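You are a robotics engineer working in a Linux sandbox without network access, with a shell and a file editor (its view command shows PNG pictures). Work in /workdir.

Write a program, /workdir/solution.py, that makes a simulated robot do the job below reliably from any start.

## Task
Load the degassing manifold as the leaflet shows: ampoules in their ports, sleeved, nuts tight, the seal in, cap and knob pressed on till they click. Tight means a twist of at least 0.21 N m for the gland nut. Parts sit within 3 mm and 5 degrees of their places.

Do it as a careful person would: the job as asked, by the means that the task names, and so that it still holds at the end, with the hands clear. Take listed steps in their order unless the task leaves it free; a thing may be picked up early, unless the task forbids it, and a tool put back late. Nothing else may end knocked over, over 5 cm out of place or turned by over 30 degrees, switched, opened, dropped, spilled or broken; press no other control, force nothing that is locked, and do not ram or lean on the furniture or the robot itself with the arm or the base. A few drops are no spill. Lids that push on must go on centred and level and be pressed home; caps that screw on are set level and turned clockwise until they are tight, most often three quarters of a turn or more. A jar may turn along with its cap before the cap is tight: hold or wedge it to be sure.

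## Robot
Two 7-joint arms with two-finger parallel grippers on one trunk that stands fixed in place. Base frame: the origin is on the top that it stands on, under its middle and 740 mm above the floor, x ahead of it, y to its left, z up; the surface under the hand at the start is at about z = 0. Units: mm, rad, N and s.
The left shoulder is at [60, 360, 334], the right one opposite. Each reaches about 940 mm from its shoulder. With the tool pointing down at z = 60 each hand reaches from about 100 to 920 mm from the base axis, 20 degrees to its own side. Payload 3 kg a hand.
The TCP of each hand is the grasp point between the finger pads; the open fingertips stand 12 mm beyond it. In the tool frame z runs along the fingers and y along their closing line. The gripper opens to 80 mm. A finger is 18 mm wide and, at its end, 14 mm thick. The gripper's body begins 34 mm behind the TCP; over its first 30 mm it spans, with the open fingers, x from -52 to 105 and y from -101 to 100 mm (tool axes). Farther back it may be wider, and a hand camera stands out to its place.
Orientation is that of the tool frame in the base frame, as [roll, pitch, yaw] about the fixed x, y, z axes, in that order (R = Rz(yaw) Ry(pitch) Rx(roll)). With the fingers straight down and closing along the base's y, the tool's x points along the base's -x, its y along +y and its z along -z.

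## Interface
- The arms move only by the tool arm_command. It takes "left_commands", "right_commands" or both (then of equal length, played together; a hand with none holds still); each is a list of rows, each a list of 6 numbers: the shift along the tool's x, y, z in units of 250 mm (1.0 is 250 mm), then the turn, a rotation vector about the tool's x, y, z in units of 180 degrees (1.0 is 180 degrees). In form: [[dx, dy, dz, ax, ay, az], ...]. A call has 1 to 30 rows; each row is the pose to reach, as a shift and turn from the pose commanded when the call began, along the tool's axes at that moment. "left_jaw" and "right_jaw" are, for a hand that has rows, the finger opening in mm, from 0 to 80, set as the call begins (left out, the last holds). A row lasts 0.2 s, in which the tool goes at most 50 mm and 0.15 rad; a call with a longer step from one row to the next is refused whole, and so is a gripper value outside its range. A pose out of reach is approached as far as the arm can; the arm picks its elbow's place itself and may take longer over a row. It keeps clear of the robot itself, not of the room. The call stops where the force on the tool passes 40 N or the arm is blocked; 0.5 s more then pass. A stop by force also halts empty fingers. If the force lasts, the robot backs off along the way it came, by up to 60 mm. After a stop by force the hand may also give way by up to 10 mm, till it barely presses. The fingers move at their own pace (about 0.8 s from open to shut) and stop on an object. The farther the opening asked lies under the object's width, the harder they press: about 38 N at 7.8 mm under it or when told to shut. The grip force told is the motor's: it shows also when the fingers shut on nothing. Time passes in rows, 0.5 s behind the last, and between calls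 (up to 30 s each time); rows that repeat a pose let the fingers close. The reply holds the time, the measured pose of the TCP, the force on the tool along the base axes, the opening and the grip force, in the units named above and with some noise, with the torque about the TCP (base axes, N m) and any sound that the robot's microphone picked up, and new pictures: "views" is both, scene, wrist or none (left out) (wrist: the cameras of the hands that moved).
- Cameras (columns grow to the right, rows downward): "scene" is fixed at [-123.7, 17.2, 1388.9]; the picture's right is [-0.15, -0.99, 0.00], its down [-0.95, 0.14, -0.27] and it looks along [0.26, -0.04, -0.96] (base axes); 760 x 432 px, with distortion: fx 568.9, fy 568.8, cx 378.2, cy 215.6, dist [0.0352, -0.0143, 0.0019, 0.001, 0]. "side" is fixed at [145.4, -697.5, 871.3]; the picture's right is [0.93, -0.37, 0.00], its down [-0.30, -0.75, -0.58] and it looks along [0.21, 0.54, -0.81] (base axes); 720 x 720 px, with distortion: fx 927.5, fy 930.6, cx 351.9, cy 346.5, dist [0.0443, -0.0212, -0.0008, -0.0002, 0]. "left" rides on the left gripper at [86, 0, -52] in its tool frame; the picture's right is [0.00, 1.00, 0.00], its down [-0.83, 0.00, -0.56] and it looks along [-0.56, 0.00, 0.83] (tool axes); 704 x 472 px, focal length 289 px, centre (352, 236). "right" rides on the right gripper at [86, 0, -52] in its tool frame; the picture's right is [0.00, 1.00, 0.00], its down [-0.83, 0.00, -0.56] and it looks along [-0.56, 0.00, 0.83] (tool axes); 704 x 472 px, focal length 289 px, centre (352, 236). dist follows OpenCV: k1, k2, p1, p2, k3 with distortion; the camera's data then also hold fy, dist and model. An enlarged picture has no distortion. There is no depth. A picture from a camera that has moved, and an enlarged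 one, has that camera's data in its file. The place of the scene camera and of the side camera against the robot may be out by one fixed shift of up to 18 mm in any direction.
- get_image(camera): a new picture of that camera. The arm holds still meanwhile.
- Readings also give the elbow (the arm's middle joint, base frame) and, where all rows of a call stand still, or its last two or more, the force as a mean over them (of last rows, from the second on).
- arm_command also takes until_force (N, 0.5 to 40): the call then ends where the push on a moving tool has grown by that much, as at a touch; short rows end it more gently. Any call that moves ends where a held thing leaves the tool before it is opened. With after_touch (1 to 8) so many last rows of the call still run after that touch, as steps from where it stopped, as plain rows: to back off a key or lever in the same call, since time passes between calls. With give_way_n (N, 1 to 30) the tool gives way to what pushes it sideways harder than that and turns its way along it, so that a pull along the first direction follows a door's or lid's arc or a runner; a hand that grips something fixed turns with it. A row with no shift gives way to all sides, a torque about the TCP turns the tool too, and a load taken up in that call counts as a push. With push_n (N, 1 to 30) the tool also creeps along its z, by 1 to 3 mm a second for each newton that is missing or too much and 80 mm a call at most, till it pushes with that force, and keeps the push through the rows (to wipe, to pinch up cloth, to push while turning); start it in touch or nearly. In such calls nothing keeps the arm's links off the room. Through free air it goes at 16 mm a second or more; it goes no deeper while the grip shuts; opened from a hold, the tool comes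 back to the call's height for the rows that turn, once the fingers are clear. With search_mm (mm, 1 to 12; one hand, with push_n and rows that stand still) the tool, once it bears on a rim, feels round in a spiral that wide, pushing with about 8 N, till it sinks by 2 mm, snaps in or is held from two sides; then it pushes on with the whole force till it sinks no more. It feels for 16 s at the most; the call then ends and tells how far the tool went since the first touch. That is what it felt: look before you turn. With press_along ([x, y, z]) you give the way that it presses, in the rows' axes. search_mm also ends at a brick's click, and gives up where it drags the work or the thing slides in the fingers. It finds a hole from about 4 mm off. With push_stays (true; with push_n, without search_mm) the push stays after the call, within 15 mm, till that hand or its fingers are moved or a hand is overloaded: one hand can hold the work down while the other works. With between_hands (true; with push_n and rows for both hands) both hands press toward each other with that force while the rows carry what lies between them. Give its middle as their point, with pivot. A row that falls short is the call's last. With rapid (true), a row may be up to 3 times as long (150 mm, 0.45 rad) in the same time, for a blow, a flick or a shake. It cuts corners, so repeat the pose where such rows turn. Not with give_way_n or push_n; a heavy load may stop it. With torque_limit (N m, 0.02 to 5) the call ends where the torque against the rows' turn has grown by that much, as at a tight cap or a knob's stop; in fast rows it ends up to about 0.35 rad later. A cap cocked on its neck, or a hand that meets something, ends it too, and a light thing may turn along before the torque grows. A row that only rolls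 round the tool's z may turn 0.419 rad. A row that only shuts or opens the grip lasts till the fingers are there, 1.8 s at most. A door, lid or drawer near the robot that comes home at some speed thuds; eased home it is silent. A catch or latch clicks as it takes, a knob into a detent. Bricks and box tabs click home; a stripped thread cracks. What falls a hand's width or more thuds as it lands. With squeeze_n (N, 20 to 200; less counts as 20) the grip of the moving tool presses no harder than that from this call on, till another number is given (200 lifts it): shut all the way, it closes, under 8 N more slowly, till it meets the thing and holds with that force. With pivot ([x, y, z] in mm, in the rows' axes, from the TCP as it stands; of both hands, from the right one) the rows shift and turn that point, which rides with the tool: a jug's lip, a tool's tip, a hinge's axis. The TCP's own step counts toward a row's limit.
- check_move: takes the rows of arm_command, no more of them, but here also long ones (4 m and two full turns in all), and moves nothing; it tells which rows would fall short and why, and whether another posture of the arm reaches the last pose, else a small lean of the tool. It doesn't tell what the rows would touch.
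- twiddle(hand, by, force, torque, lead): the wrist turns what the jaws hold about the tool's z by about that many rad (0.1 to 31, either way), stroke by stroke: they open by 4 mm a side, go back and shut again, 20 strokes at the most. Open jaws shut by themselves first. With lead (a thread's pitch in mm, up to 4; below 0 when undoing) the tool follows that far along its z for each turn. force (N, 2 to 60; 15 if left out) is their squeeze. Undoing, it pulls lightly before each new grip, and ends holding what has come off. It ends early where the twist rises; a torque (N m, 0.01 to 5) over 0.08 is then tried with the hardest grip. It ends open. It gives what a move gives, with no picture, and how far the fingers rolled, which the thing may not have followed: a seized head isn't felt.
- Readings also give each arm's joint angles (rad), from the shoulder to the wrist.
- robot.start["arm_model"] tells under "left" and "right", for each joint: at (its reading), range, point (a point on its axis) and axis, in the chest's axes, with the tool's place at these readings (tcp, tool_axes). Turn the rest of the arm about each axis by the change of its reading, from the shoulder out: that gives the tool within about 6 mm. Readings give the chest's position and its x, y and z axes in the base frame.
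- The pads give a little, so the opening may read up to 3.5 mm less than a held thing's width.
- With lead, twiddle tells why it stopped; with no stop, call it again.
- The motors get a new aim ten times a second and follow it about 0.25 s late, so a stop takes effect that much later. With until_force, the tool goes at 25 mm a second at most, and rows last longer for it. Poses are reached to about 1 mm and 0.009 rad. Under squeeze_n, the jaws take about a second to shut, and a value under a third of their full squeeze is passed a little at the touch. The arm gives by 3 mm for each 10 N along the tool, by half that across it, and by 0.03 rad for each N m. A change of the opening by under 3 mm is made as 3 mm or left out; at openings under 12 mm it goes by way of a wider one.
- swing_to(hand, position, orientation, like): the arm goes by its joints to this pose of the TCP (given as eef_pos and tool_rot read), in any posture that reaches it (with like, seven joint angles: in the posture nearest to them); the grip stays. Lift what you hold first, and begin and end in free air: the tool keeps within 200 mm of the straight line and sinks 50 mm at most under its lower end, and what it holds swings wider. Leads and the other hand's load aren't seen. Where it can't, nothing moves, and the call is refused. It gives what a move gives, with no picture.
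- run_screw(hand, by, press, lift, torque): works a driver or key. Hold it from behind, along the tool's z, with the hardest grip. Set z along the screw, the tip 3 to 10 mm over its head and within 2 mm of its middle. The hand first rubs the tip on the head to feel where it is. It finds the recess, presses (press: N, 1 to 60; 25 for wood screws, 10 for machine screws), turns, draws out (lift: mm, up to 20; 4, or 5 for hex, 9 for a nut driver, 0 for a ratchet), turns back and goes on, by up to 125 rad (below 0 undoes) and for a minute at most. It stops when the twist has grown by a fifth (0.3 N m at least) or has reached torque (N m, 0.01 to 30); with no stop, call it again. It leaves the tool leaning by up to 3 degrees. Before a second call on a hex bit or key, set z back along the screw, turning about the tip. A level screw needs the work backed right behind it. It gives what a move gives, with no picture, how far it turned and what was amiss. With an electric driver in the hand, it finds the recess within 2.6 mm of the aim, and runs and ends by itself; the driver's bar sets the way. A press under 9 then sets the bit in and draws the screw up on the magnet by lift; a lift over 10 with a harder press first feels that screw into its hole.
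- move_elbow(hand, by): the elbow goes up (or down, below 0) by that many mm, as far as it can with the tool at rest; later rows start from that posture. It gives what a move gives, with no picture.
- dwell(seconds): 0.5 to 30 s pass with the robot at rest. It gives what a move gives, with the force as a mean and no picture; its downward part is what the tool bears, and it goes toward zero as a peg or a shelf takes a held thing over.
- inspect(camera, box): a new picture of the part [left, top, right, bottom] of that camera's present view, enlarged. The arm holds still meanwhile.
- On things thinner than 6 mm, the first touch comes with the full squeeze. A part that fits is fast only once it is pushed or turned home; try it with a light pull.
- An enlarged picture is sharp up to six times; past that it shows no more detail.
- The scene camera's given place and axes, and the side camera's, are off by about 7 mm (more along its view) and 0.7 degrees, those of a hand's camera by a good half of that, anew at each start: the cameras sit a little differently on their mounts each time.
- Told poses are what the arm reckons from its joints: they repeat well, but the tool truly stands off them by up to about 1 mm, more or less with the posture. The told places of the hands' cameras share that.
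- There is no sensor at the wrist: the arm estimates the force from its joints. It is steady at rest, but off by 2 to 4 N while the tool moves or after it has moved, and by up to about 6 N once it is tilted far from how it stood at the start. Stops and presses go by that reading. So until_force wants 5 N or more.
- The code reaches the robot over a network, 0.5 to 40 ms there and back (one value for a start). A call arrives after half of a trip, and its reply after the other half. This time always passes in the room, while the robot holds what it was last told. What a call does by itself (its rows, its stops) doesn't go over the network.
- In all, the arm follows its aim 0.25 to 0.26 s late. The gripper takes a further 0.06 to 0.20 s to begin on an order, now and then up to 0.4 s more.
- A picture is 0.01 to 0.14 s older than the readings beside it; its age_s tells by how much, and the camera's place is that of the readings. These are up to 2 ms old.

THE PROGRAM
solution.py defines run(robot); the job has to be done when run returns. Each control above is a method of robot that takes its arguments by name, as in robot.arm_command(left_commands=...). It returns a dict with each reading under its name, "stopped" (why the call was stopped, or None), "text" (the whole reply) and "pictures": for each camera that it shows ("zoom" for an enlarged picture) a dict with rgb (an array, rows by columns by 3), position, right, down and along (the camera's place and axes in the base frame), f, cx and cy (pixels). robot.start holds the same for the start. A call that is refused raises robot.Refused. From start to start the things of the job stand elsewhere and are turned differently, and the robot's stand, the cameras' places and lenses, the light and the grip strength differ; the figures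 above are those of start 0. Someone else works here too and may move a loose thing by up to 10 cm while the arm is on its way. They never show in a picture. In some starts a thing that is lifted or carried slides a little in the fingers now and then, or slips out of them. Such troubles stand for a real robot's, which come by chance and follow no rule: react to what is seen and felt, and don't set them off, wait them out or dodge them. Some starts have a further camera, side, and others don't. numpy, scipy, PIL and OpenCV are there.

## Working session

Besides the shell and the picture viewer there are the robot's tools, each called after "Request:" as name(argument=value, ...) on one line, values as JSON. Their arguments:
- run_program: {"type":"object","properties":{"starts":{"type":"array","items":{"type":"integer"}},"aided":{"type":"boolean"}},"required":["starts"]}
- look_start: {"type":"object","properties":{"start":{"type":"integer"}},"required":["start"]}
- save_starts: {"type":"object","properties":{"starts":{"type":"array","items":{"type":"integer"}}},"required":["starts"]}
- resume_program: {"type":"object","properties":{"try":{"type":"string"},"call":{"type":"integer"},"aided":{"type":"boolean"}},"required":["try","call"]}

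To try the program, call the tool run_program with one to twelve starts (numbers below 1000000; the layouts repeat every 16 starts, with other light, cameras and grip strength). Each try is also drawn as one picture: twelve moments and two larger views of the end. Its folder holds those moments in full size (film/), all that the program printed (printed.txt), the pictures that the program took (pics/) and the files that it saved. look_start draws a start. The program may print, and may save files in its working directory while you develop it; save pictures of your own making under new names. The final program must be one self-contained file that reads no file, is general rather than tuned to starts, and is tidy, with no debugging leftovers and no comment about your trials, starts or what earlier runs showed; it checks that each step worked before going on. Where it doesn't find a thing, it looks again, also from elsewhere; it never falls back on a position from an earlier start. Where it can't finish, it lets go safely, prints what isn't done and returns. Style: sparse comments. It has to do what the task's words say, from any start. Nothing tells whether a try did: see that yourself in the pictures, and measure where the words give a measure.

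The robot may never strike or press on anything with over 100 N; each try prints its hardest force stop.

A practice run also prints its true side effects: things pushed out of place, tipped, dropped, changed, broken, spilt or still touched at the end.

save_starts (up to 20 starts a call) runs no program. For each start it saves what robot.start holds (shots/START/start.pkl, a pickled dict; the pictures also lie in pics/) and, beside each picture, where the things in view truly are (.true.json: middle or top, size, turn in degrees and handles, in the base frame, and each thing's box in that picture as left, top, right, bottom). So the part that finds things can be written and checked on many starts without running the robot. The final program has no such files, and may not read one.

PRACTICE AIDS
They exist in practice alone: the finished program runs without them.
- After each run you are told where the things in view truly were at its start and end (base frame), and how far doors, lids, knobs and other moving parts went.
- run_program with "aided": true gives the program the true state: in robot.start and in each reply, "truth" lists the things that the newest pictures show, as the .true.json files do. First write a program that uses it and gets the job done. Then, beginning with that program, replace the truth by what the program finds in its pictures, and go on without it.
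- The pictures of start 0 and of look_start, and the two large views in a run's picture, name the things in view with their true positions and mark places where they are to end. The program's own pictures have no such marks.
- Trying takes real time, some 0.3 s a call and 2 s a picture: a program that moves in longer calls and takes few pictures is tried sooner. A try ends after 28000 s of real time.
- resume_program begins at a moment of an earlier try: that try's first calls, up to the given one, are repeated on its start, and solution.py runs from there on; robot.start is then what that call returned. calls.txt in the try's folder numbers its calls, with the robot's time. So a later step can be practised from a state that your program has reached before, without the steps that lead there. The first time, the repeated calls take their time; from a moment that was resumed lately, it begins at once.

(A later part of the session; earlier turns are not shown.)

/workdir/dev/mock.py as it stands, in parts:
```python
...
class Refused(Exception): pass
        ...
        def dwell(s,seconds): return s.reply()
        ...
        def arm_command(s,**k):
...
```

```bash
cd /workdir && cat src/f_job.py
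```

```text
class Handling(Lookout):
    """Takes up loose parts, and brings those that are fallen or hard to reach within easy reach."""

    HOVER = 55
    LEANS, UTMOST_LEANS = np.array([0, 0.3, -0.3, -0.45, 0.6, 0.75, 0.85, 0.9]), (-0.56, 0.95)

    def __init__(self, robot):
        super().__init__(robot)
        self.taken_from = None

    def pick_plans(self, arm, part, lean=0.0, unusual=False):
        """Plans to come down on a part. A leaning hand goes as low as it can, and may grip a little short."""
        yaws = part.heading + self.YAWS[::6] if part.lying else np.arange(48) * np.pi / 24 if lean else self.YAWS
        axes = tool_axes(np.tile(yaws, 2 if lean else 1), lean)
        if part.upright and not lean:
            grasp = np.tile(part.foot + KINDS[part.kind].grip * UP, (len(axes), 1))
        else:
            lowest = (hand_points(0) @ axes[0].T)[:, 2].min()
            short = np.where(np.arange(len(axes)) < len(yaws), 6, 6 + 2.5 / max(abs(np.sin(lean)), 0.3))[:, None]
            grasp = part.middle + max(1.5 - lowest - part.width(UP) / 2, 1) * UP - short * axes[:, :, 2] * [1, 1, 0]
        widths = np.round([part.width(closing) for closing in axes[:, :, 1]])
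        for slack in (28 if lean > 0.86 else 16, 8):
            plans = [plan for width in set(widths) for plan in self.plans(
                arm, grasp[widths == width] + [[self.HOVER * UP], [0 * UP]], axes[widths == width], width + slack, [part.prism], unusual)]
            if plans:
                break
        extra = lambda plan: 0.1 * np.linalg.norm((plan.position - part.middle)[:2]) + 1.5 * (slack == 8)
        return sorted((p._replace(cost=p.cost + extra(p)) for p in plans), key=lambda p: p.cost)

    def approach(self, plan, part):
        """Goes over the part and looks. Gives the part as it is seen, and the plan set right."""
        arm, self.lost_at = plan.arm, part.middle
        self.travel(plan)
        self.jaws(arm, plan.opening)
        view = self.look(arm)
        self.notice(view)
        there = [p for p in self.bench.named(part.kind, part.colour) if np.linalg.norm(p.middle - part.middle) < 10]
        seen = self.bench.locate(view, there[0], True) if there else None
        if not seen or np.linalg.norm(seen.middle - part.middle) > 10 or seen.axis @ part.axis < 0.9:
            self.fallen |= not part.upright
            raise Mishap(f"the {part.kind} has been moved")
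        turn = spin(wrap(seen.heading - part.heading) * part.lying * UP)
        plan = plan._replace(position=seen.middle + turn @ (plan.position - part.middle), axes=turn @ plan.axes)
        others = [b for b in self.bench.things() if b != seen.prism]
        path = plan.position - grid([0], [0], np.linspace(0, self.HOVER, 5))
        if self.planner.hand_room(path, plan.axes[None], hand_points(plan.opening), others, (0, -2)).min() < -2:
            raise Mishap(f"something is in the way of the {part.kind}")
        return plan, seen

    def lower(self, plan):
        low = plan.position - self.HOVER * UP
        self.slide(plan.arm, low + 34 * UP, plan.axes)
        self.slide(plan.arm, low, step=4, until_force=10)
        if plan.arm.pose[0][2] > low[2] + 2.5:
            self.shunned.append(plan.q)
            raise Mishap("the hand met something on its way down")

    def pick(self, plan, part):
        plan, part = self.approach(plan, part)
        arm = plan.arm
        self.lower(plan)
        if not self.grip(arm, part.width(plan.axes[:, 1]), KINDS[part.kind].squeeze):
            self.jaws(arm, plan.opening)
            raise Mishap(f"the {part.kind} was not in the fingers")
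        held = part.moved(-arm.pose[0]).moved(0, arm.pose[1].T)
        arm.held, self.taken_from = held.moved(-held.middle * CLOSING), part.middle * [1, 1, 0]
        self.bench.loose.remove(part)
        self.slide(arm, plan.position, plan.axes, step=14)

    def release_lean(self, axis, name):
        """The lean at which a part, with that axis in the hand, settles nearest to upright, and how near (-1 to 1)."""
        rises = axis[0] * np.sin(self.LEANS) - axis[2] * np.cos(self.LEANS)
        rises = rises if name in ONE_WAY_UP else abs(rises)
        settles = (rises > 0.8) | (abs(rises) < 0.25) | (rises < -0.97)
        best = np.where(settles, rises - 0.01 * abs(self.LEANS), -2).argmax()
        return self.LEANS[best], rises[best]

    def free_spots(self, part, arms):
        if part.kind == "ampoule":
            return [self.taken_from]
        spots = self.bench.place(0) + grid(np.arange(-200, 241, 20), np.arange(-440, 441, 20), [0])
        spots = spots[gap(self.bench.things(), spots[:, None] + 5 * UP, KINDS[part.kind].radius) > 39]
        strain = lambda arm: abs(np.linalg.norm(spots[:, :2] - arm.shoulder[:2], axis=1) - 480)
        return spots[np.argsort(strain(self.working) + np.min([strain(arm) for arm in arms], 0))][:60]

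    def set_down(self, takers):
        """Puts the held part on a free spot where one of those arms can take it; an ampoule goes back into the rack."""
        arm = self.working
        part, opening = arm.held, arm.width + 16
        axes = tool_axes(self.YAWS, self.release_lean(part.axis, part.kind)[0])
        leaning = part.moved(0, axes[0])
        height = max(leaning.width(UP) / 2 - leaning.middle[2], 0.5 - (hand_points(opening) @ axes[0].T)[:, 2].min())
        for spot in self.free_spots(part, takers):
            down = spot + height * UP - axes @ part.middle * [1, 1, 0]
            for plan in self.plans(arm, (down + self.HOVER * UP, down + 2 * UP), axes, opening)[:1]:
                there = part.moved(0, plan.axes).resting(spot)
                if there.lying or any(self.pick_plans(taker, there) for taker in takers):
                    return self.put(plan, there)
        raise Mishap("there is no free spot on the bench")

    def put(self, plan, there):
        arm = plan.arm
        self.travel(plan)
        self.settle(arm)
        self.notice(self.look(arm))
        if gap([p.prism for p in self.bench.loose], there.middle[None]) < 34:
            raise Mishap("the spot is not free")
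        self.slide(arm, plan.position - (self.HOVER - 30) * UP)
        self.slide(arm, plan.position - (self.HOVER + 2) * UP, step=2, until_force=6)
        if plan.position[2] - arm.pose[0][2] < self.HOVER - 18:
            raise Mishap("the part met something on its way down")
        self.jaws(arm, plan.opening)
        self.bench.loose.append(there)
        self.slide(arm, plan.position, plan.axes, step=14)

    def free(self, part):
        """Takes a fallen or ill-placed part in any way that serves, or else moves it or its neighbour aside."""
        def cost(plan, lean):
            rise = self.release_lean(part.axis @ plan.axes, part.kind)[1]
            return plan.cost + (lean in self.UTMOST_LEANS) + (2 * lean ** 2 if part.upright else -20 * rise)

        choices = []
        for lean in (*self.LEANS, *self.UTMOST_LEANS):
            for arm in self.arms:
                plans = self.pick_plans(arm, part, lean) or self.pick_plans(arm, part, lean, True)
                choices += [plan._replace(cost=cost(plan, lean)) for plan in plans]
            if part.upright and choices and min(plan.cost for plan in choices) < 2.5 + 2 * lean ** 2:
                break
        if choices:
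            self.note("free", part, self.easiest(choices))
            return self.pick(self.easiest(choices), part)
        if not self.sweep(part):
            near = [p for p in self.bench.loose if p is not part and np.linalg.norm(p.middle - part.middle) < 75 and p.kind != "ampoule"]
            plans = [(plan.cost, plan, p) for p in near for arm in self.arms for plan in self.pick_plans(arm, p)[:1]]
            if not plans:
                raise Mishap(f"the {part.kind} is out of reach")
            self.pick(*min(plans, key=lambda choice: choice[0])[1:])

    def sweep(self, part):
        """Draws a part out of a corner along the bench, with the pad of one finger. Tells whether there was a way to."""
        radius, length, points = KINDS[part.kind].radius, 65, hand_points(80)
        others = [b for b in self.bench.things() if b != part.prism]
        bases, spot = np.array([arm.shoulder * [1, 1, 0] for arm in self.arms]), self.bench.floor(part.middle)
        choices = []
        for lean, tilt, side in grid([-0.3, -0.15, 0], [0.2, 0.35], [-1, 1]):
            axes = tool_axes(np.arange(72) * np.pi / 36, lean) @ spin([side * -tilt, 0, 0])
            along = -side * level(axes[:, :, 1])
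            pad = axes @ [-2, 40 * side, 12]
            low = spot - (radius + 5) * along - pad * [1, 1, 0] + (1.5 - (points @ axes[0].T)[:, 2].min()) * UP
            track = spot + np.linspace(0, length, 6)[:, None] * along[:, None]
            gain = np.linalg.norm(track[:, -1, None] - bases, axis=2).min(1) - np.linalg.norm(spot - bases, axis=1).min()
            useful = (gain > 20) & (gap(others, track + 5 * UP, radius) > 6)
            if useful.any():
                axes, low, along = axes[useful], low[useful], along[useful]
                for arm in self.arms:
                    plans = self.plans(arm, (low + self.HOVER * UP, low, low + length * along), axes, 80, [part.prism], True)
                    choices += [(plan.cost + abs(lean) + tilt, plan, side) for plan in plans[:1]]
        if not choices:
            return False
        _, plan, side = min(choices, key=lambda choice: choice[0])
        self.note("sweep", part, plan, side)
        plan, part = self.approach(plan, part)
        arm, along = plan.arm, -side * level(plan.axes[:, 1])
        self.lower(plan)
        self.slide(arm, arm.aim[0] + length * along, step=5, until_force=12)
        self.bench.loose.remove(part)
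        self.bench.loose.append(part.moved(((arm.pose[0] - plan.position) @ along - 5) * along))
        self.slide(arm, arm.aim[0] - 4 * along)
        self.to_height(arm, plan.position[2], rest=1)
        self.notice(self.look(arm))
        return True


class Job(Handling):
    """The steps of the leaflet."""

    def __init__(self, robot):
        super().__init__(robot)
        self.to_do, self.misses = list(STEPS), 0

    def do(self):
        self.survey()
        self.persist(self.clear_corners, tries=8)
        while self.to_do:
            self.shunned, self.misses = [], 0
            self.persist(self.load, *self.to_do[0], tries=12)
            del self.to_do[0]

    def withdraw(self, attempt):
        if self.working and self.working.held:
            self.set_down(self.arms)
        self.park()

    def clear_corners(self, attempt):
        """Brings out the parts that no upright hand could take once the ampoules stand in the manifold."""
        for _ in range(15):
            if self.working and self.working.held:
                self.set_down(self.arms)
            self.search()
            self.bench.fitted = [Part("ampoule", None, self.bench.place(along, 38), UP) for along in PORTS]
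            stuck = [p for p in self.bench.loose if p.kind != "ampoule" and not any(self.pick_plans(arm, p) for arm in self.arms)]
            self.bench.fitted = []
            if not stuck or attempt == 7:
                return
            self.free(max(stuck, key=lambda p: min(np.linalg.norm(p.foot - arm.shoulder) for arm in self.arms)))

    def load(self, name, colour, along, attempt):
        first_time = not self.bench.fitted_at(along, name)
        if first_time:
            self.fetch(name, colour, along)
            self.insert(along)
        if name == "nut":
            self.tighten(along, first_time)
        if first_time or name == "nut":
            self.let_go(name)
        if name in ("cap", "knob") and not self.clicked:
            self.press_home(name, along)
        self.verify(name, along)

    def place_plans(self, arms, name, along):
        kind = KINDS[name]
        path = [self.bench.place(along, z + kind.grip) for z in (kind.entry + 26, kind.seat)]
        for unusual in (False, True):
            plans = [plan for arm in arms for plan in
                     self.plans(arm, path, tool_axes(self.YAWS), 2 * kind.radius + 10, self.bench.at(along), unusual)[:1]]
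            if plans:
                return plans
        self.shunned = []
        raise Mishap("its place is out of reach")

    def fetch(self, name, colour, along):
        """Gets a part upright into a hand that reaches its place, after setting it right if need be."""
        placers = {plan.arm: plan.cost for plan in self.place_plans(self.arms, name, along)}
        for _ in range(7):
            held = self.working and self.working.held
            if held:
                well_held = held.axis[2] < -0.99 and self.misses < 4
                if (held.kind, held.colour) == (name, colour) and self.working in placers and well_held:
                    return
                self.set_down(placers)
            self.misses = 0
            self.search()
            parts = sorted(self.bench.named(name, colour), key=lambda part: -part.axis[2])
            choices = [(plan._replace(cost=plan.cost + cost), part) for part in parts if part.upright
                       for arm, cost in placers.items() for plan in self.pick_plans(arm, part)[:1]]
            if choices:
                best = self.easiest([plan for plan, _ in choices])
                self.pick(*next(choice for choice in choices if choice[0] is best))
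            else:
                self.free(parts[0])
        raise Mishap(f"the {name} could not be taken")

    def go_over(self, arms, name, along):
        """Brings a hand over a place and looks at that and at what it holds. Gives the place as it is seen."""
        self.travel(self.easiest(self.place_plans(arms, name, along)))
        arm, kind = self.working, KINDS[name]
        self.settle(arm)
        region = [ring(kind.radius + 8, z) + arm.aim[0] for z in (kind.height - kind.grip + 6, -kind.grip - 8)]
        view = self.look(arm, np.vstack(region + [ring(26, 45) + self.bench.place(along)]))
        if arm.held:
            arm.held = seen_in_hand(view, arm.held)
        return self.bench.find_place(view, along, [arm.held.moved(*view.tool).hull()] if arm.held else [])

    def insert(self, along):
        arm, self.clicked = self.working, False
        kind = KINDS[arm.held.kind]
        self.misses += 1
        target = self.go_over([arm], arm.held.kind, along)
        over_foot, posture = -arm.aim[1] @ arm.held.foot, arm.q
        foot = lambda: arm.pose[0][2] - over_foot[2]
        self.slide(arm, target * [1, 1, 0] + (kind.entry + 4) * UP + over_foot, step=12, rest=1)
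        self.note("aim", arm.held, target - self.bench.place(along), arm.pose[0] - arm.aim[0])
        self.to_height(arm, max(kind.entry - 5, kind.seat) + over_foot[2], step=1.5, until_force=7)
        if foot() > kind.entry - 2 and self.misses > 1:
            self.play(arm, np.zeros((3, 6)), arm.aim, push_n=8, search_mm=3)
        if foot() < kind.entry - 2:
            if foot() > kind.seat + 8:
                self.to_height(arm, kind.seat + 5 + over_foot[2], step=4, until_force=8)
            self.to_height(arm, kind.seat - 1 - 0.3 * kind.push + over_foot[2], step=1.5, until_force=kind.push)
        self.note("seated", arm.pose[0] - over_foot - target * [1, 1, 0], arm.force, self.clicked)
        if foot() > kind.seat + 2:
            self.shunned.append(posture)
            raise Mishap(f"the {arm.held.kind} did not go home")
        home = NUT_HOME if arm.held.kind == "nut" else kind.seat
        self.bench.fitted.append(replace(arm.held, foot=self.bench.place(along, home), axis=UP))

    def tighten(self, along, in_hand):
        """Turns the nut clockwise, stroke by stroke, until the twist has stopped two strokes in a row."""
        width, height = 2 * KINDS["nut"].radius, 71.5
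        if not in_hand:
            target = self.go_over(self.arms, "nut", along)
            self.jaws(self.working, width + 10)
            self.slide(self.working, target * [1, 1, 0] + 115 * UP)
            self.to_height(self.working, height, step=4, until_force=10)
        arm, free_run, stops = self.working, 15.0 * in_hand, 0
        arm.held = None
        try:
            for stroke in range(30):
                if (stroke or not in_hand) and not self.grip(arm, width, 30 if free_run > 1 else 45):
                    raise Mishap("the nut was lost")
                on = self.roll_range(arm, width + 8, self.bench.at(along))[1]
                if free_run > 1:
                    self.roll(arm, min(on, free_run))
                    free_run -= on
                else:
                    stops = stops + 1 if self.roll(arm, min(on, 4.4), step=0.15, torque_limit=0.3) else 0
                    self.note("stroke", round(on, 2), stops, arm.force, arm.pose[0])
                if stops == 2:
                    return
                self.jaws(arm, width + 8)
                if arm.aim[0][2] > height + 2:
                    self.to_height(arm, height, step=4, until_force=10)
                back, on = self.roll_range(arm, width + 8, self.bench.at(along))
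                if on < (1.2 if stops else 3):
                    self.roll(arm, max(back, -1.5) if stops else back)
            raise Mishap("the nut does not come tight")
        except Mishap:
            self.let_go("nut")
            raise

    def let_go(self, name):
        kind = KINDS[name]
        self.jaws(self.working, 2 * kind.radius + 10)
        self.to_height(self.working, max(kind.entry, kind.seat + kind.height) + 35, rest=1)

    def press_home(self, name, along):
        """Presses a cap or knob down with the shut fingers."""
        target, kind = self.go_over(self.arms, name, along), KINDS[name]
        arm, touch = self.working, kind.seat + kind.height + 12
        self.slide(arm, target * [1, 1, 0] + (touch + 20) * UP)
        self.jaws(arm, 0, squeeze_n=20)
        self.to_height(arm, touch - 12, step=1.2, until_force=32)
        self.note("thumb", arm.pose[0][2] - touch, arm.force, self.clicked)
        self.to_height(arm, touch + 20, step=8)
        self.let_go(name)
        if not self.clicked:
            self.verify(name, along)
            raise Mishap(f"the {name} does not click")

    def verify(self, name, along):
        """Sees that the part sits in its place. If it does not, it counts as loose again."""
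        part, spot = self.bench.fitted_at(along, name), self.bench.place(along)
        ampoule = [spot + np.vstack([ring(6, 68), ring(6, 102)])] if name in ("sleeve", "nut") else []
        for again in (False, True):
            if again:
                self.shunned.append(self.working.q)
                self.go_over(self.arms, name, along)
            view = self.look(self.working, spot + np.vstack([ring(28, 40), ring(28, 105)]))
            view.hide(ampoule)
            self.note("verify", match(view, [part], (-2, 2), (-2, 2), (-2, 4))[1])
            if match(view, [part], (-2, 2), (-2, 2), (-2, 4))[1] > 0.1:
                return
        self.bench.fitted.remove(part)
        self.lost_at, self.fallen = spot, True
        stuck, score = match(view, [part], (-2, 2), (-2, 2), (4, 45))
        if score > self.bench.FAIR_MATCH:
            self.bench.loose.append(stuck)
        raise Mishap(f"the {name} is not in its place")


def run(robot):
    job = Job(robot)
    try:
        job.do()
    except (Mishap, robot.Refused) as problem:
        print(f"Not done: {', '.join(f'{colour} {name}' for name, colour, _ in job.to_do)} ({problem})")
    try:
        job.persist(job.withdraw)
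    except Mishap as problem:
        print(f"The hands are not parked ({problem})")
```

```bash
cd /workdir && cat src/c_wpart.py src/d_bench.py; cat dev/log.py
```

```text
@dataclass(eq=False, frozen=True)
class Part:
    """A round part; its axis runs from its foot to its top."""
    kind: str
    colour: str
    foot: np.ndarray
    axis: np.ndarray

    @property
    def middle(self):
        return self.foot + KINDS[self.kind].height / 2 * self.axis

    @property
    def focus(self):
        """The middle of what shows of it."""
        return self.foot + np.mean(PROFILES[self.kind], 0)[1] * self.axis

    @property
    def upright(self):
        return self.axis[2] > 0.7

    @property
    def lying(self):
        return abs(self.axis[2]) <= 0.7

    @property
    def heading(self):
        return np.arctan2(self.axis[1], self.axis[0])

    @property
    def prism(self):
        kind, (x, y, z) = KINDS[self.kind], self.middle
        if self.lying:
            return Prism(x, y, z + kind.radius, 0, kind.height / 2, kind.radius, self.heading)
        return Prism(x, y, z + kind.height / 2, kind.radius)

    @property
    def axes(self):
        across = unit(np.cross(self.axis, np.eye(3)[abs(self.axis).argmin()]))
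        return np.c_[across, np.cross(self.axis, across), self.axis]

    def moved(self, shift, axes=np.eye(3)):
        return replace(self, foot=axes @ self.foot + shift, axis=axes @ self.axis)

    def turned(self, rotvec):
        """The same part, turned about its middle."""
        return self.moved(-self.middle).moved(self.middle, spin(rotvec))

    def width(self, direction):
        kind, along = KINDS[self.kind], min(1, abs(self.axis @ direction))
        return kind.height * along + 2 * kind.radius * np.sqrt(1 - along ** 2)

    def resting(self, spot):
        """The same part as it comes to rest with its middle over the spot."""
        part = replace(self, axis=level(self.axis) if self.lying else UP * (1 if self.upright or self.kind not in ONE_WAY_UP else -1))
        return part.moved(spot + part.width(UP) / 2 * UP - part.middle)

    def hull(self):
        profile = [(6, 0), (6, 64)] if self.kind == "ampoule" else PROFILES[self.kind]
        return np.vstack([ring(radius, z, count=12) for radius, z in profile]) @ self.axes.T + self.foot

    def outline(self, eye):
        """The edges that show from eye, spots on the part's faces, and the share of the view that each spot stands for."""
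        axes, out = self.axes, ring(1, 0, count=40)
        eye = (eye - self.foot) @ axes
        profile = np.array(PROFILES[self.kind], float)
        steps = np.diff(profile, axis=0)
        facing = steps[:, 1:] * (out @ eye - profile[1:, :1]) - steps[:, :1] * (eye[2] - profile[1:, 1:])
        shows, (dr, dz) = np.pad(facing > 0, ((1, 1), (0, 0))), np.pad(unit(steps), ((1, 1), (0, 0))).T
        bends = dr[:-1] * dz[1:] - dz[:-1] * dr[1:]
        edges = [rim(radius, z, count=40)[(before ^ after) & (bend >= 0) | before & after & (abs(bend) > 0.9)]
                 for (radius, z), before, after, bend in zip(profile, shows, shows[1:], bends) if radius]
        bearing, distance = np.arctan2(eye[1], eye[0]), np.hypot(*eye[:2])
        for low, high in zip(profile, profile[1:]):
            if high[1] - low[1] > 5 and distance > low[0]:
                for angle in bearing + np.arccos(low[0] / distance) * np.array([-1, 1]):
                    lift = np.array([[np.cos(angle), np.sin(angle), 0], UP])
                    edges.append(line(low @ lift, high @ lift, 2))
        middles = (profile[1:] + profile[:-1]) / 2
        spots = np.vstack([ring(radius, z, count=40) for radius, z in middles])
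        shares = (np.maximum(facing, 0) * middles[:, :1]).ravel()
        return moved(np.vstack(edges), axes, self.foot), spots[shares > 0] @ axes.T + self.foot, shares[shares > 0] / shares.sum()


def match(view, guesses, *spans):
    """Tries each guess at a part, shifted within the spans (x, y, z; from, to). Gives the best fit and its score."""
    def best(part, spans, step):
        shifts = grid(*[np.arange(np.ceil(low / step), np.floor(high / step) + 1) * step for low, high in spans])
        edges, spots, shares = part.outline(view.position)
        pixels = view.project(spots + shifts[:, None])
        seen = view.read(view.clear, pixels) * shares
        tint = np.maximum(view.read(view.colour(part.colour), pixels), 0.45 * view.read(view.glare, pixels))
        tint = (tint * seen).sum(1) / np.maximum(seen.sum(1), 0.5)
        scores = view.support(edges, shifts).sum(1) / (len(edges) / 2 + 50) + np.interp(tint, [0, 0.4, 1], [-0.9, 0, 0.2])
        return part.moved(shifts[scores.argmax()]), scores.max()

    step = min(1.5, 2.5 / view.scale(guesses[0].middle))
    rough = sorted((best(part, spans, step) for part in guesses), key=lambda fit: -fit[1])
    near = [(-step, step) if low < high else (0, 0) for low, high in spans]
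    return max((best(part, near, step / 3) for part, _ in rough[:5]), key=lambda fit: fit[1])


def fit_pose(views, edges, pivot, leeway, reaches, colour=None):
    """The shift, and the turn about the upright through pivot, that put edges where the views show them."""
    def model(view, values):
        change = values * leeway
        return moved(edges[view] - np.r_[pivot, 0, 0, 0], spin(change[3] * UP), pivot + change[:3])

    values, share = fit_edges(views, model, np.zeros(4), np.zeros(4), np.ones(4), reaches, colour)
    return values[:3] * leeway[:3], values[3] * leeway[3], share


def adjust(view, part, leeway):
    edges = view.unhidden(part.outline(view.position)[0])
    shift, turn, _ = fit_pose([view], {view: edges}, part.middle, np.array(leeway), (2, 1, 0.7))
    return part.turned(turn * UP).moved(shift)


def seen_in_hand(view, held):
    """How a part sits in the fingers, in which it may have slid."""
    tcp, axes = view.tool
    part = held.moved(tcp, axes)
    across = [part.moved(shift * axes[:, 0]) for shift in np.arange(-4, 4.1, 0.5)]
    seen, score = match(view, across[::2], (0, 0), (0, 0), (-17, 13))
    slid = abs(seen.foot[2] - part.foot[2]) > 2.5
    if not slid:
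        seen = match(view, across, (0, 0), (0, 0), (0, 0))[0]
    if score < 0.2:
        raise Mishap(f"the {held.kind} sits askew in the fingers")
    return adjust(view, seen, (2, 2, 1.5 if slid else 0.5, 0)).moved(-tcp).moved(0, axes.T)


class Bench:
    """What is known of the things on the bench, and how it is found in pictures."""

    HOLES = grid([0], [-63, -21, 21, 63], [0])
    LEAFLET_FACE = np.array([[1, 0, 0], [0, 1, 0], [0.51, 0, 1]])
    FAIR_MATCH = 0.45

    def __init__(self):
        self.manifold = self.rack = self.leaflet = None
        self.loose, self.fitted = [], []

    def place(self, along, z=0.0):
        return placed([0, along, z], self.manifold)

    def floor(self, point):
        """The spot under a point that a part would rest on: on the bench, or on the manifold's plate."""
        x, y, _ = (point - self.place(0)) @ spin(self.manifold[2] * UP)
        return np.r_[point[:2], 10 if abs(x) < 50 and abs(y) < 200 else 0]

    def named(self, name, colour):
        return [p for p in self.loose if (p.kind, p.colour) == (name, colour)]

    def fitted_at(self, along, name):
        return next((p for p in self.fitted if p.kind == name and np.linalg.norm((p.foot - self.place(along))[:2]) < 9), None)

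    def missing(self):
        known = [(p.kind, p.colour) for p in self.loose + self.fitted]
        wanted = [(name, colour) for name, colour, _ in STEPS]
        return [sort for sort in dict.fromkeys(wanted) if known.count(sort) < wanted.count(sort)]

    def on_manifold(self):
        return [Part(name, None, self.place(along), UP) for along, name in FITTINGS.items()] + self.fitted

    def at(self, along):
        """The solids that stand at one place of the manifold."""
        x, y, _ = self.place(along)
        top, radius = {GAUGE: (58, 15), VENT: (66, 12)}.get(along, (54, 11))
        return [Prism(x, y, top, radius)] + [p.prism for p in self.fitted if np.hypot(*(p.foot[:2] - [x, y])) < 20]

    def things(self):
        if self.manifold is None:
            return [Prism(650, 0, 330, 0, 400, 900)]
        x, y, yaw = self.manifold
        things = [Prism(x, y, 10, 0, 50, 200, yaw), Prism(x, y, 38, 0, 20, 180, yaw),
                  Prism(*self.rack[:2], 26, 0, 19, 90, self.rack[2]), Prism(*self.rack[:2], 7, 0, 13, 114, self.rack[2]),
                  Prism(*placed([96, 0, 0], self.leaflet)[:2], 275, 0, 106, 220, self.leaflet[2], 0.5)]
        # The room beside and behind the work is not looked at, so the arms stay out of it.
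        things += [Prism(x + 500, y + side * 720, 420, 0, 400, 200) for side in (-1, 1)]
        things += [Prism(0, side * (max(side * y + 720, 520) + 200), 2000, 0, 2000, 200) for side in (-1, 1)]
        things += [Prism(x + 580, y, 2000, 0, 200, 2000)]
        return things + [b for along in FITTINGS for b in self.at(along)] + [p.prism for p in self.loose]

    def find_fixtures(self, views):
        """Finds the manifold, the rack and the leaflet roughly, and tells whether all three were there."""
        border = lambda *size: frame(*size, step=20)[:, :3]
        face = lambda ys, zs: grid([0], ys, zs) @ self.LEAFLET_FACE
        yaws, ys, zs = np.linspace(-0.6, 0.6, 13), np.linspace(-200, 200, 11), np.linspace(20, 180, 5)
        plate = [("blue", border(43, 193, 10), 1), ("blue", border(58, 208, 0), -1), ("white", border(12, 170, 38), 0.5)]
        manifold, plate_fit = find_pattern(views, plate, np.arange(150, 600, 12), np.arange(-400, 401, 12), yaws)
        x, y, yaw = manifold
        beside = np.vstack([grid([-26, 26], np.linspace(-80, 80, 9), [12]), grid([-10, 0, 10], [-120, 120], [0])])
        rack = [("white", border(14, 85, 25), 1), ("white", beside, -1), ("blue", border(30, 100, 10), -1)]
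        rack, rack_fit = find_pattern(views, rack, x + np.arange(-200, 250, 8), y + np.arange(-200, 201, 8), yaw + yaws[3:-3])
        leaflet = [("white", np.vstack([face(ys, [8]), face([-204, 204], zs)]), 1),
                   ("white", np.vstack([face(ys, [0]) - [10, 0, 0], face([-220, 220], zs)]), -1)]
        leaflet, leaflet_fit = find_pattern(views, leaflet, x + np.arange(80, 350, 8), y + np.arange(-200, 201, 8), yaws[3:-3])
        if min(plate_fit / 2, rack_fit, leaflet_fit) > 0.3:
            self.manifold, self.rack, self.leaflet = manifold, rack, leaflet
        return self.manifold is not None

    def refine_fixtures(self, views):
        def refine(pose, edges, solid):
            pivot, shown = pose * [1, 1, 0], {}
            for view in views:
                shown[view] = found = view.unhidden(moved(edges, spin(pose[2] * UP), pivot))
                if solid:
                    found[:, 2] *= (np.cross(found[:, 3:], UP) * (view.position - found[:, :3])).sum(1) < 0
            shift, turn, _ = fit_pose(views, shown, pivot, np.array([10, 10, 0, 0.05]), (14, 8, 4, 3), "white")
            return pose + np.r_[shift[:2], turn]

        half_rack = np.vstack([line([18, -89, 25], [18, 89, 25]), line([12, 113, 3], [-12, 113, 3], 1)])
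        self.rack = refine(self.rack, np.vstack([half_rack, moved(half_rack, spin(np.pi * UP), 0)]), True)
        corners = np.array([[0, 210, 200], [0, 210, 0], [0, -210, 0], [0, -210, 200]]) @ self.LEAFLET_FACE
        self.leaflet = refine(self.leaflet, np.vstack([line(a, b) for a, b in zip(corners, corners[1:])]), False)

    def manifold_edges(self, view, hiding=()):
        """The edges of the manifold and its load that show in a view."""
        parts, hiding, edges = self.on_manifold(), list(hiding), []
        for part in sorted(parts, key=lambda p: np.linalg.norm(p.focus - view.position)):
            capped = any(p.kind in ("nut", "cap") and p is not part and np.linalg.norm((p.foot - part.foot)[:2]) < 9 for p in parts)
            if part.kind != "ampoule" and not capped:
                edges.append(view.unhidden(part.outline(view.position)[0], hiding))
            hiding.append(part.hull())
        for half_x, half_y, top in ((20, 180, 38), (50, 200, 10)):
            edges.append(view.unhidden(moved(frame(half_x, half_y, top), spin(self.manifold[2] * UP), self.place(0)), hiding))
            hiding.append(placed(grid([-half_x, half_x], [-half_y, half_y], [10, top]), self.manifold))
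        return np.vstack(edges)

    def fit_mount(self, views):
        """How a camera sits on its hand, from views of the manifold taken round the tool's axis. Sets the manifold right."""
        def model(view, values):
            view.correct(values[:6])
            return moved(edges[view], spin(values[8] * UP), np.r_[values[6:8], 0])

        prior = values = np.r_[np.zeros(6), self.manifold]
        leeway = np.array([4, 4, 4, 0.006, 0.006, 0.006, 10, 10, 0.05])
        for top, reaches, colour in ((11, (25, 15, 8, 5), "blue"), (39, (4, 3, 2), None), (99, (1.5, 1, 1), None)):
            back = spin(-self.manifold[2] * UP)
            edges = {view: moved(self.manifold_edges(view), back, -back @ self.place(0)) for view in views}
            edges = {view: found[found[:, 2] < top] for view, found in edges.items()}
            values, share = fit_edges(views, model, values, prior, leeway, reaches, colour)
            self.manifold = values[6:]
        if not share > 0.5:
            self.manifold = prior[6:]
            raise Mishap("the manifold is not seen clearly")
        return values[:6]

    def find_place(self, view, along, hiding):
        """Where a place of the manifold is, as this view and the arm's readings have it."""
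        edges = self.manifold_edges(view, hiding)
        shifts = grid(np.arange(-3, 3.1, 0.5), np.arange(-3, 3.1, 0.5), [0])
        rough = shifts[(view.support(edges, shifts).sum(1) - 0.3 * (shifts ** 2).sum(1)).argmax()]
        pivot = self.place(along) + rough
        edges = {view: edges + np.r_[rough, 0, 0, 0]}
        shift, _, share = fit_pose([view], edges, pivot, np.array([1.5, 1.5, 0.4, 0.01]), (1.5, 1, 0.7))
        if not share > 0.35:
            raise Mishap("its place is not seen clearly")
        return pivot + shift

    def recognise(self, view, guesses, span):
        """Notes down the part, if one of the guesses fits the view within span of where it is."""
        part, score = match(view, guesses, (-span, span), (-span, span), (0, 0))
        if score < self.FAIR_MATCH or view.read(view.clear, view.project(part.hull())).mean() < 0.7:
            return None
        if part.lying:
            part = match(view, [part.turned(turn * UP) for turn in np.linspace(-0.2, 0.2, 7)], (-2, 2), (-2, 2), (0, 0))[0]
        part = adjust(view, part, (3, 3, 0, 0.1 * part.lying))
        self.loose = [p for p in self.loose if np.linalg.norm(p.middle - part.middle) > 17] + [part]
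        return part

    def locate(self, view, part, either_way=False):
        """Looks for a known part where it was. Forgets it if it is not there."""
        self.loose.remove(part)
        flipped = replace(part, foot=2 * part.middle - part.foot, axis=-part.axis)
        return self.recognise(view, [part, flipped] if either_way and part.kind in ONE_WAY_UP else [part], 10)

    def guesses(self, spot, fallen):
        """The ways in which a part may stand over a spot, or one of the fallen sorts may have landed there."""
        parts = [Part(name, kind.colour, spot, UP) for name, kind in KINDS.items() if kind.colour]
        parts += [Part(name, colour, spot, -UP) for name, colour in fallen if name in ONE_WAY_UP]
        parts += [Part(name, colour, spot, axis) for name, colour in fallen if name not in ("ampoule", "seal") for axis in ring(1, 0, count=24)]
        floors = {self.floor(spot + step)[2] if fallen else 0 for step in ring(15, 0, count=4)}
        parts = [part.resting(np.r_[spot[:2], z]) for part in parts for z in floors]
        return [part.moved((spot - part.focus) * [1, 1, 0]) for part in parts]

    def find_parts(self, view, hiding, thorough=False):
        """Brings the loose parts up to date from a view. A thorough look also finds those that have fallen."""
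        box = lambda pose, half_x, half_y, top: placed(grid([-half_x, half_x], [-half_y, half_y], [0, top]), pose)
        leaflet = placed(grid([0, 190], [-210, 210], [0, 265]) @ self.LEAFLET_FACE, self.leaflet)
        hiding = [*hiding, leaflet, box(self.manifold, 20, 180, 38), box(self.rack, 18, 89, 25), box(self.rack, 12, 113, 5)]
        hiding += [part.hull() for part in self.on_manifold()]
        hidden = view.cover(hiding, 2)
        for part in list(self.loose):
            spot = part.middle * [1, 1, 0]
            if part in self.loose and view.shows_well(part.hull()).all() and not view.read(hidden, view.project(spot)):
                self.locate(view, part)
        for hole in placed(self.HOLES, self.rack):
            colours = [colour for name, colour in self.missing() if name == "ampoule"]
            if colours and view.shows_well(hole + 45 * UP) and gap([p.prism for p in self.loose], hole[None]) > 3:
                self.recognise(view, [Part("ampoule", colour, hole, UP) for colour in LEAFLET_COLOURS], 7)
        if not thorough:
            hiding.append(box(self.manifold, 50, 200, 10))
        for seed in self.busy_spots(view, hiding):
            fallen = self.missing() if thorough else []
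            rough, score = match(view, self.guesses(seed, fallen), (-16, 16), (-16, 16), (0, 0))
            if score > 0:
                self.recognise(view, self.guesses(rough.focus, fallen), 10)

    def busy_spots(self, view, hiding):
        """Spots of the bench, one after the other, where the view has edges that nothing known accounts for."""
        xs, ys = np.arange(-30, self.leaflet[0] + 160, 3), self.manifold[1] + np.arange(-560, 561, 3)
        spots = grid(xs, ys, [12])
        pixels, weight = view.project(spots), view.shows_well(spots) * view.scale(spots)
        edges = cv2.GaussianBlur(ramp(view.edge_maps().max(0), 0.5, 1), (0, 0), 1.5) * (1 - view.cover(hiding, 3))
        for _ in range(60):
            unknown = edges * (1 - view.cover([p.hull() for p in self.loose], 5))
            busy = cv2.GaussianBlur((view.read(unknown, pixels) * weight).reshape(len(xs), -1), (0, 0), 3.5)
            if busy.max() < 0.07:
                return
            spot = spots[busy.argmax()]
            weight = weight * (np.linalg.norm(spots - spot, axis=1) > 18)
            yield spot



import pickle, time, traceback, sys
OUT = open('out.txt', 'w'); LOG = []
np.set_printoptions(precision=2, suppress=True, linewidth=200)
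class Spy:
    def __init__(s, robot): s.r = robot; s.start = robot.start; s.Refused = robot.Refused; s.n = 0; s.t = 0; s.last = None
    def __getattr__(s, name):
        def f(**k):
            s.n += 1
            try: r = getattr(s.r, name)(**k)
            except s.Refused as e:
                print(s.n, 'REFUSED', name, {a: np.round(b, 2) for a, b in k.items() if a in ('position', 'like')}, e, file=OUT, flush=True); raise
            s.t = r.get('time', s.t); s.last = r
            extra = [l for l in r['text'].split('\n') if l and not l.startswith(('left_', 'right_', 'left joints', 'right joints', 'chest', 'time'))]
            extra = [l[:70] for l in extra if 'by as much as was asked' not in l and 'by the amount asked' not in l]
            if name not in ('get_image', 'inspect') and extra: print(s.n, s.t, name, extra, file=OUT, flush=True)
            return r
        return f
Part.__repr__ = lambda p: f'<{p.colour} {p.kind} {np.round(p.foot, 1)} {np.round(p.axis, 2)}>'
Arm.__repr__ = lambda a: a.side
Plan.__repr__ = lambda p: f'<{p.arm} cost {p.cost:.1f} at {np.round(p.position)} z {p.axes[:, 2]} y {p.axes[:, 1]} open {p.opening}>'
Rig.note = lambda s, *a: print(s.robot.n, s.robot.t, *a, file=OUT, flush=True)
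def hook(cls, name, before=None, after=None):
    old = getattr(cls, name)
    def new(s, *a, **k):
        if before: before(s, *a, **k)
        r = old(s, *a, **k)
        if after: after(s, r, *a, **k)
        return r
    new.__name__ = name; setattr(cls, name, new)
def logged(s, r, arm, points=None):
    pic = dict(list(s.robot.last['pictures'].values())[0]); pic['rgb'] = cv2.imencode('.png', np.asarray(pic['rgb']))[1]; b = s.bench
    t = lambda p: p and (p.kind, p.colour, p.foot, p.axis)
    LOG.append(dict(n=s.robot.n, by=sys._getframe(2).f_code.co_name, pic=pic, side=arm.side, pose=arm.pose, q=arm.q, width=arm.width, truth=s.robot.last.get('truth'), cast=arm.cast, mount=arm.mount,
                    held=t(arm.held), step=s.to_do[:1], fix=(b.manifold, b.rack, b.leaflet), loose=[t(p) for p in b.loose], fitted=[t(p) for p in b.fitted]))
hook(Rig, 'look', after=logged)
hook(Job, 'load', lambda s, *a: s.note('== load', *a, 'cpu', round(time.process_time(), 1)))
hook(Rig, 'swing', after=lambda s, r, arm, q: s.note('  swing', r, arm.side, np.round(arm.aim[0]), q))
hook(Lookout, 'survey', after=lambda s, r: s.note('survey', s.bench.manifold, s.bench.rack, s.bench.leaflet, [a.mount for a in s.arms], *s.bench.loose, 'missing', s.bench.missing(), sep='\n') if 0 else s.note('survey', s.bench.manifold, s.bench.rack, s.bench.leaflet, [a.mount for a in s.arms], s.bench.loose, 'missing', s.bench.missing()))
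hook(Lookout, 'gaze', lambda s, *a: s.note('gaze', *a, s.bench.missing()))
hook(Lookout, 'confirm_fallen', lambda s: s.note('  fallen', [p for p in s.bench.loose if not p.upright], 'missing', s.bench.missing()))
hook(Handling, 'approach', after=lambda s, r, plan, part: s.note('approach', part, r[1], r[0]))
hook(Handling, 'put', after=lambda s, r, plan, there: s.note('put', there, plan))
hook(Handling, 'pick', after=lambda s, r, plan, part: s.note('picked', plan.arm.held, plan.arm.width))
plain_run = run
def run(robot):
    try: plain_run(Spy(robot)); print('END', file=OUT, flush=True)
    except Exception as e:
        print('FAILED', traceback.format_exc(), file=OUT, flush=True); print('FAILED', repr(e))
    pickle.dump(LOG, open('log.pkl', 'wb'))
```

```bash
cd /workdir && awk '$1>=270 && $1<=345' runs/020_start35/out.txt | cut -c1-260 | grep -v "stops so far: 1, the hardest at 40 N'\]$"; ls runs/020_start35; sed -n 295,335p runs/020_start35/calls.txt | cut -c1-250
```

```text
270 347.4 verify 0.6579661799814913
270 347.4 == load nut brass 31 0 cpu 20.8
271 350.2   swing True left [ 428. -193.   75.] [ 0.98  0.7   0.    1.74 -0.    0.7  -1.63]
273 350.9 approach <brass nut [ 428.  -193.4    0. ] [0. 0. 1.]> <brass nut [ 428.8 -193.4    0. ] [0. 0. 1.]> <left cost 1.3 at [ 429. -193.   75.] z [ 0.  0. -1.] y [ 0.5  -0.87  0.  ] open 46.0>
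278 357.6 picked <brass nut [-0.2  0.  20.2] [ 0. -0. -1.]> 29.8
279 359.6   swing True left [359. -25. 180.] [ 0.9   0.07  0.01  2.43 -0.01  0.65 -0.92]
280 360.6   swing True left [337.  31. 148.] [ 0.87  0.   -0.    2.63 -0.    0.51 -0.7 ]
283 362.6 aim <brass nut [-0.6 -0.1 20.3] [ 0. -0. -1.]> [-0.46  0.16 -0.32] [0.14 0.72 0.14]
286 368.6 seated [-0.26 -0.08 51.84] [ 0.4 -0.8  0.5] False
307 408.2 stroke 4.2 1 [-0.7 -0.8  0.7] [335.6  31.4  71.3]
312 412.9 stroke 1.8 2 [ 2.  -2.3 -1.6] [336.2  31.1  72.1]
313 413.8 arm_command ['stops so far: 1, the hardest at 40 N', 'stopped in row 1 (left hand): the force on the tool passed its limit a']
313 413.8 MISHAP load 0 the left arm was held up
314 414.9 == load nut brass 31 1 cpu 22.0
315 416.2   swing True left [336.  31. 175.] [ 0.78 -0.07  0.1   2.62  0.    0.59 -1.04]
316 417.4   swing True left [337.  31. 148.] [ 0.87  0.   -0.    2.63 -0.    0.51 -0.7 ]
324 425.6 stroke 2.5 1 [ 0.5 -0.4 -0.3] [335.7  30.9  71.5]
328 429.2 stroke 2.2 2 [ 1.8 -1.8 -0.1] [335.8  31.2  71.5]
331 431.4 verify 0.6838274907792601
331 431.4 == load nut brass -31 0 cpu 22.4
332 434.5   swing True left [ 455. -253.   75.] [ 1.    0.88  0.    1.4  -0.    0.86 -0.83]
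334 435.4 approach <brass nut [ 455.1 -252.6    0. ] [0. 0. 1.]> <brass nut [ 455.1 -252.6    0. ] [0. 0. 1.]> <left cost 1.0 at [ 455. -253.   75.] z [ 0.  0. -1.] y [ 0.97 -0.26  0.  ] open 46.0>
339 442.1 picked <brass nut [ 0.2  0.  20.5] [ 0. -0. -1.]> 30.4
340 444.3   swing True left [366. -86. 179.] [ 0.97  0.2  -0.    2.25  0.    0.7  -0.67]
341 445.4   swing True left [336. -31. 148.] [ 0.96  0.12 -0.    2.47 -0.    0.55 -0.62]
344 447.4 aim <brass nut [ 0.1 -0.1 20.5] [ 0. -0. -1.]> [-0.16 -0.08 -0.29] [-0.14  0.24 -0.11]
calls.txt
film
film.png
log.pkl
out.txt
pics
printed.txt
solution.py
295 384.2 s arm_command
296 384.9 s arm_command
297 387.7 s arm_command
298 388.9 s arm_command
299 391.6 s arm_command
300 392.8 s arm_command
301 393.5 s arm_command
302 396.2 s arm_command
303 397.1 s arm_command
304 399.8 s arm_command
305 400.9 s arm_command
306 401.7 s arm_command
307 408.2 s arm_command
308 409.1 s arm_command
309 410.4 s arm_command
310 411.4 s arm_command
311 412.1 s arm_command
312 412.9 s arm_command
313 413.8 s arm_command
314 414.9 s arm_command
315 416.2 s swing_to
316 417.4 s swing_to
317 418.1 s arm_command
318 418.1 s inspect
319 419.1 s arm_command
320 420.1 s arm_command
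321 422.8 s arm_command
322 423.7 s arm_command
323 424.4 s arm_command
324 425.6 s arm_command
325 426.5 s arm_command
326 427.6 s arm_command
327 428.4 s arm_command
328 429.2 s arm_command
329 430.1 s arm_command
330 431.4 s arm_command
331 431.5 s inspect
332 434.5 s swing_to
333 435.4 s arm_command
334 435.4 s get_image
335 436.4 s arm_command
```

```bash
cd /workdir && grep -h "stroke" runs/020_start3[2-8]/out.txt | cut -c1-120 | head -90
```

```text
284 382.5 stroke 4.3 1 [1.6 0.3 0.5] [285.9  42.9  70.9]
289 387.7 stroke 1.8 2 [ 2.1 -2.2  0.5] [286.2  43.1  70.6]
328 454.0 stroke 4.2 1 [ 2.4  0.1 -0.6] [286.1 -19.1  69.9]
333 459.5 stroke 1.9 2 [-0.1 -0.9 -0.2] [285.7 -19.2  69.7]
374 524.6 stroke 4.1 1 [ 0.8  0.7 -0.7] [286.1 -80.8  70.8]
379 530.0 stroke 2.0 2 [ 1.7 -1.4  0.6] [286.  -81.   71.5]
438 623.5 stroke 4.1 0 [ 0.8 -1.3 -0.9] [ 285.7 -142.7   70. ]
443 631.5 stroke 4.1 1 [ 2.  -1.4 -1.1] [ 285.7 -142.9   70.9]
447 635.3 stroke 3.7 2 [ 3.3  0.1 -2.4] [ 285.7 -142.9   70.8]
282 378.0 stroke 4.2 0 [0.9 2.8 0. ] [285.8 243.   70.9]
287 385.3 stroke 4.1 1 [-0.7  0.7  1.2] [285.9 242.9  71.5]
291 388.8 stroke 3.9 2 [-0.9  0.7  0.5] [286.3 243.   71.2]
336 459.2 stroke 4.4 0 [ 1.2 -2.5  2.3] [286.  180.7  71.4]
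341 466.0 stroke 4.1 1 [-0.5 -2.6  0.9] [286.  180.6  71.4]
345 469.4 stroke 3.6 2 [ 1.  -0.8  2.2] [286.4 180.8  71.4]
386 534.6 stroke 4.5 1 [ 0.2 -2.1 -1.2] [285.9 119.1  70.7]
391 540.4 stroke 2.0 2 [ 0.4 -3.1 -1.4] [286.2 119.2  71. ]
467 653.4 stroke 4.3 1 [ 0.8 -2.4 -2.2] [286.4  56.9  71.4]
472 659.0 stroke 2.1 2 [-0.6 -1.  -2.3] [285.7  57.1  71.6]
400 616.5 stroke 4.2 0 [ 3.1  1.8 -0.3] [236.5 243.5  71.4]
405 624.0 stroke 4.2 1 [-1.9  0.7  0.4] [236.1 243.4  72.1]
409 628.1 stroke 4.1 2 [ 0.5 -1.1  0.9] [236.1 243.4  72. ]
450 697.6 stroke 4.1 0 [-0.2  0.7 -2.3] [236.  181.3  70.3]
455 705.8 stroke 4.1 1 [-1.1  0.2  0.9] [236.2 181.5  71.4]
459 709.9 stroke 3.8 2 [-1.  -2.4  1.6] [236.2 181.5  71.3]
520 814.5 stroke 4.1 0 [-3.3 -1.9 -0.5] [235.5 119.4  70.9]
525 822.3 stroke 4.1 1 [-0.4 -0.5  0.8] [236.5 119.7  72.3]
529 826.6 stroke 3.7 2 [-0.5 -2.1  1.6] [236.6 119.7  72.3]
570 895.6 stroke 4.4 0 [-3.9 -6.4 -0.9] [236.   57.1  71.5]
575 902.9 stroke 4.4 1 [ 1.4 -2.   0.8] [236.6  57.5  72.1]
579 907.1 stroke 4.4 2 [ 1.1 -1.9 -2.4] [236.6  57.5  72.1]
262 339.1 stroke 4.3 1 [ 0.2 -2.5  0.1] [335.9  92.9  71.5]
267 345.1 stroke 2.1 2 [-1.4 -1.6 -0.3] [336.   92.8  71.4]
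307 408.2 stroke 4.2 1 [-0.7 -0.8  0.7] [335.6  31.4  71.3]
312 412.9 stroke 1.8 2 [ 2.  -2.3 -1.6] [336.2  31.1  72.1]
324 425.6 stroke 2.5 1 [ 0.5 -0.4 -0.3] [335.7  30.9  71.5]
328 429.2 stroke 2.2 2 [ 1.8 -1.8 -0.1] [335.8  31.2  71.5]
368 495.0 stroke 4.2 1 [ 2.  -1.5  0.6] [335.9 -30.7  71.5]
373 499.9 stroke 2.0 2 [-0.2 -0.8  1.5] [336.  -30.8  71.3]
430 593.2 stroke 4.1 0 [-4.7 -0.4 -1.2] [335.6 -92.5  71.1]
435 600.0 stroke 4.1 1 [ 0.  -0.3 -0.1] [336.6 -92.8  71.5]
439 604.1 stroke 3.9 2 [ 0.8 -2.   0.5] [336.6 -92.9  71.5]
246 317.5 stroke 3.0 0 [ 0.7  1.2 -0.1] [335.9 242.7  70.8]
251 326.2 stroke 4.2 1 [ 2.3 -2.  -1.2] [336.4 242.9  71.5]
255 330.6 stroke 3.3 2 [-0.2 -0.8  1.6] [337.2 242.4  71.3]
296 398.7 stroke 4.1 0 [-0.9  3.3 -0.8] [336.3 180.9  70.7]
301 405.5 stroke 4.1 1 [ 1.1  1.  -0.6] [335.9 180.7  71.3]
305 408.9 stroke 3.9 2 [ 0.5 -0.9  0.8] [336.  180.7  71.3]
346 471.1 stroke 4.1 0 [-1.3 -1.8 -1.3] [335.6 118.3  69.7]
351 478.2 stroke 4.1 1 [ 0.7  0.8 -0.1] [336.8 118.7  70.7]
355 481.6 stroke 3.8 2 [ 0.5  0.3 -0.6] [337.  118.7  70.5]
396 549.1 stroke 4.2 1 [ 1.1  1.1 -0.5] [335.8  56.2  70.7]
401 554.4 stroke 1.9 2 [3.1 0.3 0.7] [336.5  55.7  70.9]
249 315.9 stroke 4.1 0 [-0.3  4.7  0.6] [336.3  -7.2  71.6]
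254 322.7 stroke 4.1 1 [-4.3  2.5 -1.2] [335.9  -7.1  72.3]
258 326.6 stroke 3.8 2 [-1.   2.2  0.1] [336.1  -7.2  72.2]
299 394.4 stroke 4.2 1 [ 2.9  0.  -0.5] [336.1 -69.1  71.5]
304 399.2 stroke 1.9 2 [-0.6  0.1 -0.9] [335.8 -69.5  71.5]
344 462.4 stroke 4.1 0 [-2.4  2.  -0.7] [ 335.5 -130.7   71.3]
349 469.5 stroke 4.1 1 [0.  0.6 0.7] [ 336.3 -131.3   71.9]
353 473.6 stroke 3.5 2 [ 0.9 -0.2  0.6] [ 336.5 -131.4   71.9]
394 537.9 stroke 4.1 0 [0.7 0.8 0.5] [ 336.  -193.2   70.2]
399 545.2 stroke 4.1 1 [-0.3  2.4 -0.3] [ 335.8 -193.1   72. ]
403 549.0 stroke 3.8 2 [ 1.8  0.1 -1.4] [ 336.2 -193.1   71.9]
```

```bash
cd /workdir && cp solution.py /tmp/solution_log_v2.py && cat > solution.py <<'EOF'
def run(robot):
    print(robot.start["text"][:1500])
    r = robot.arm_command(left_commands=[[0]*6], left_jaw=40.0)
    print(r["text"])
    r = robot.dwell(seconds=1)
    print(r["text"][:700])
EOF
ls runs | tail -8
```

```text
019_start30
019_start31
020_start32
020_start33
020_start34
020_start35
020_start37
020_start38
```

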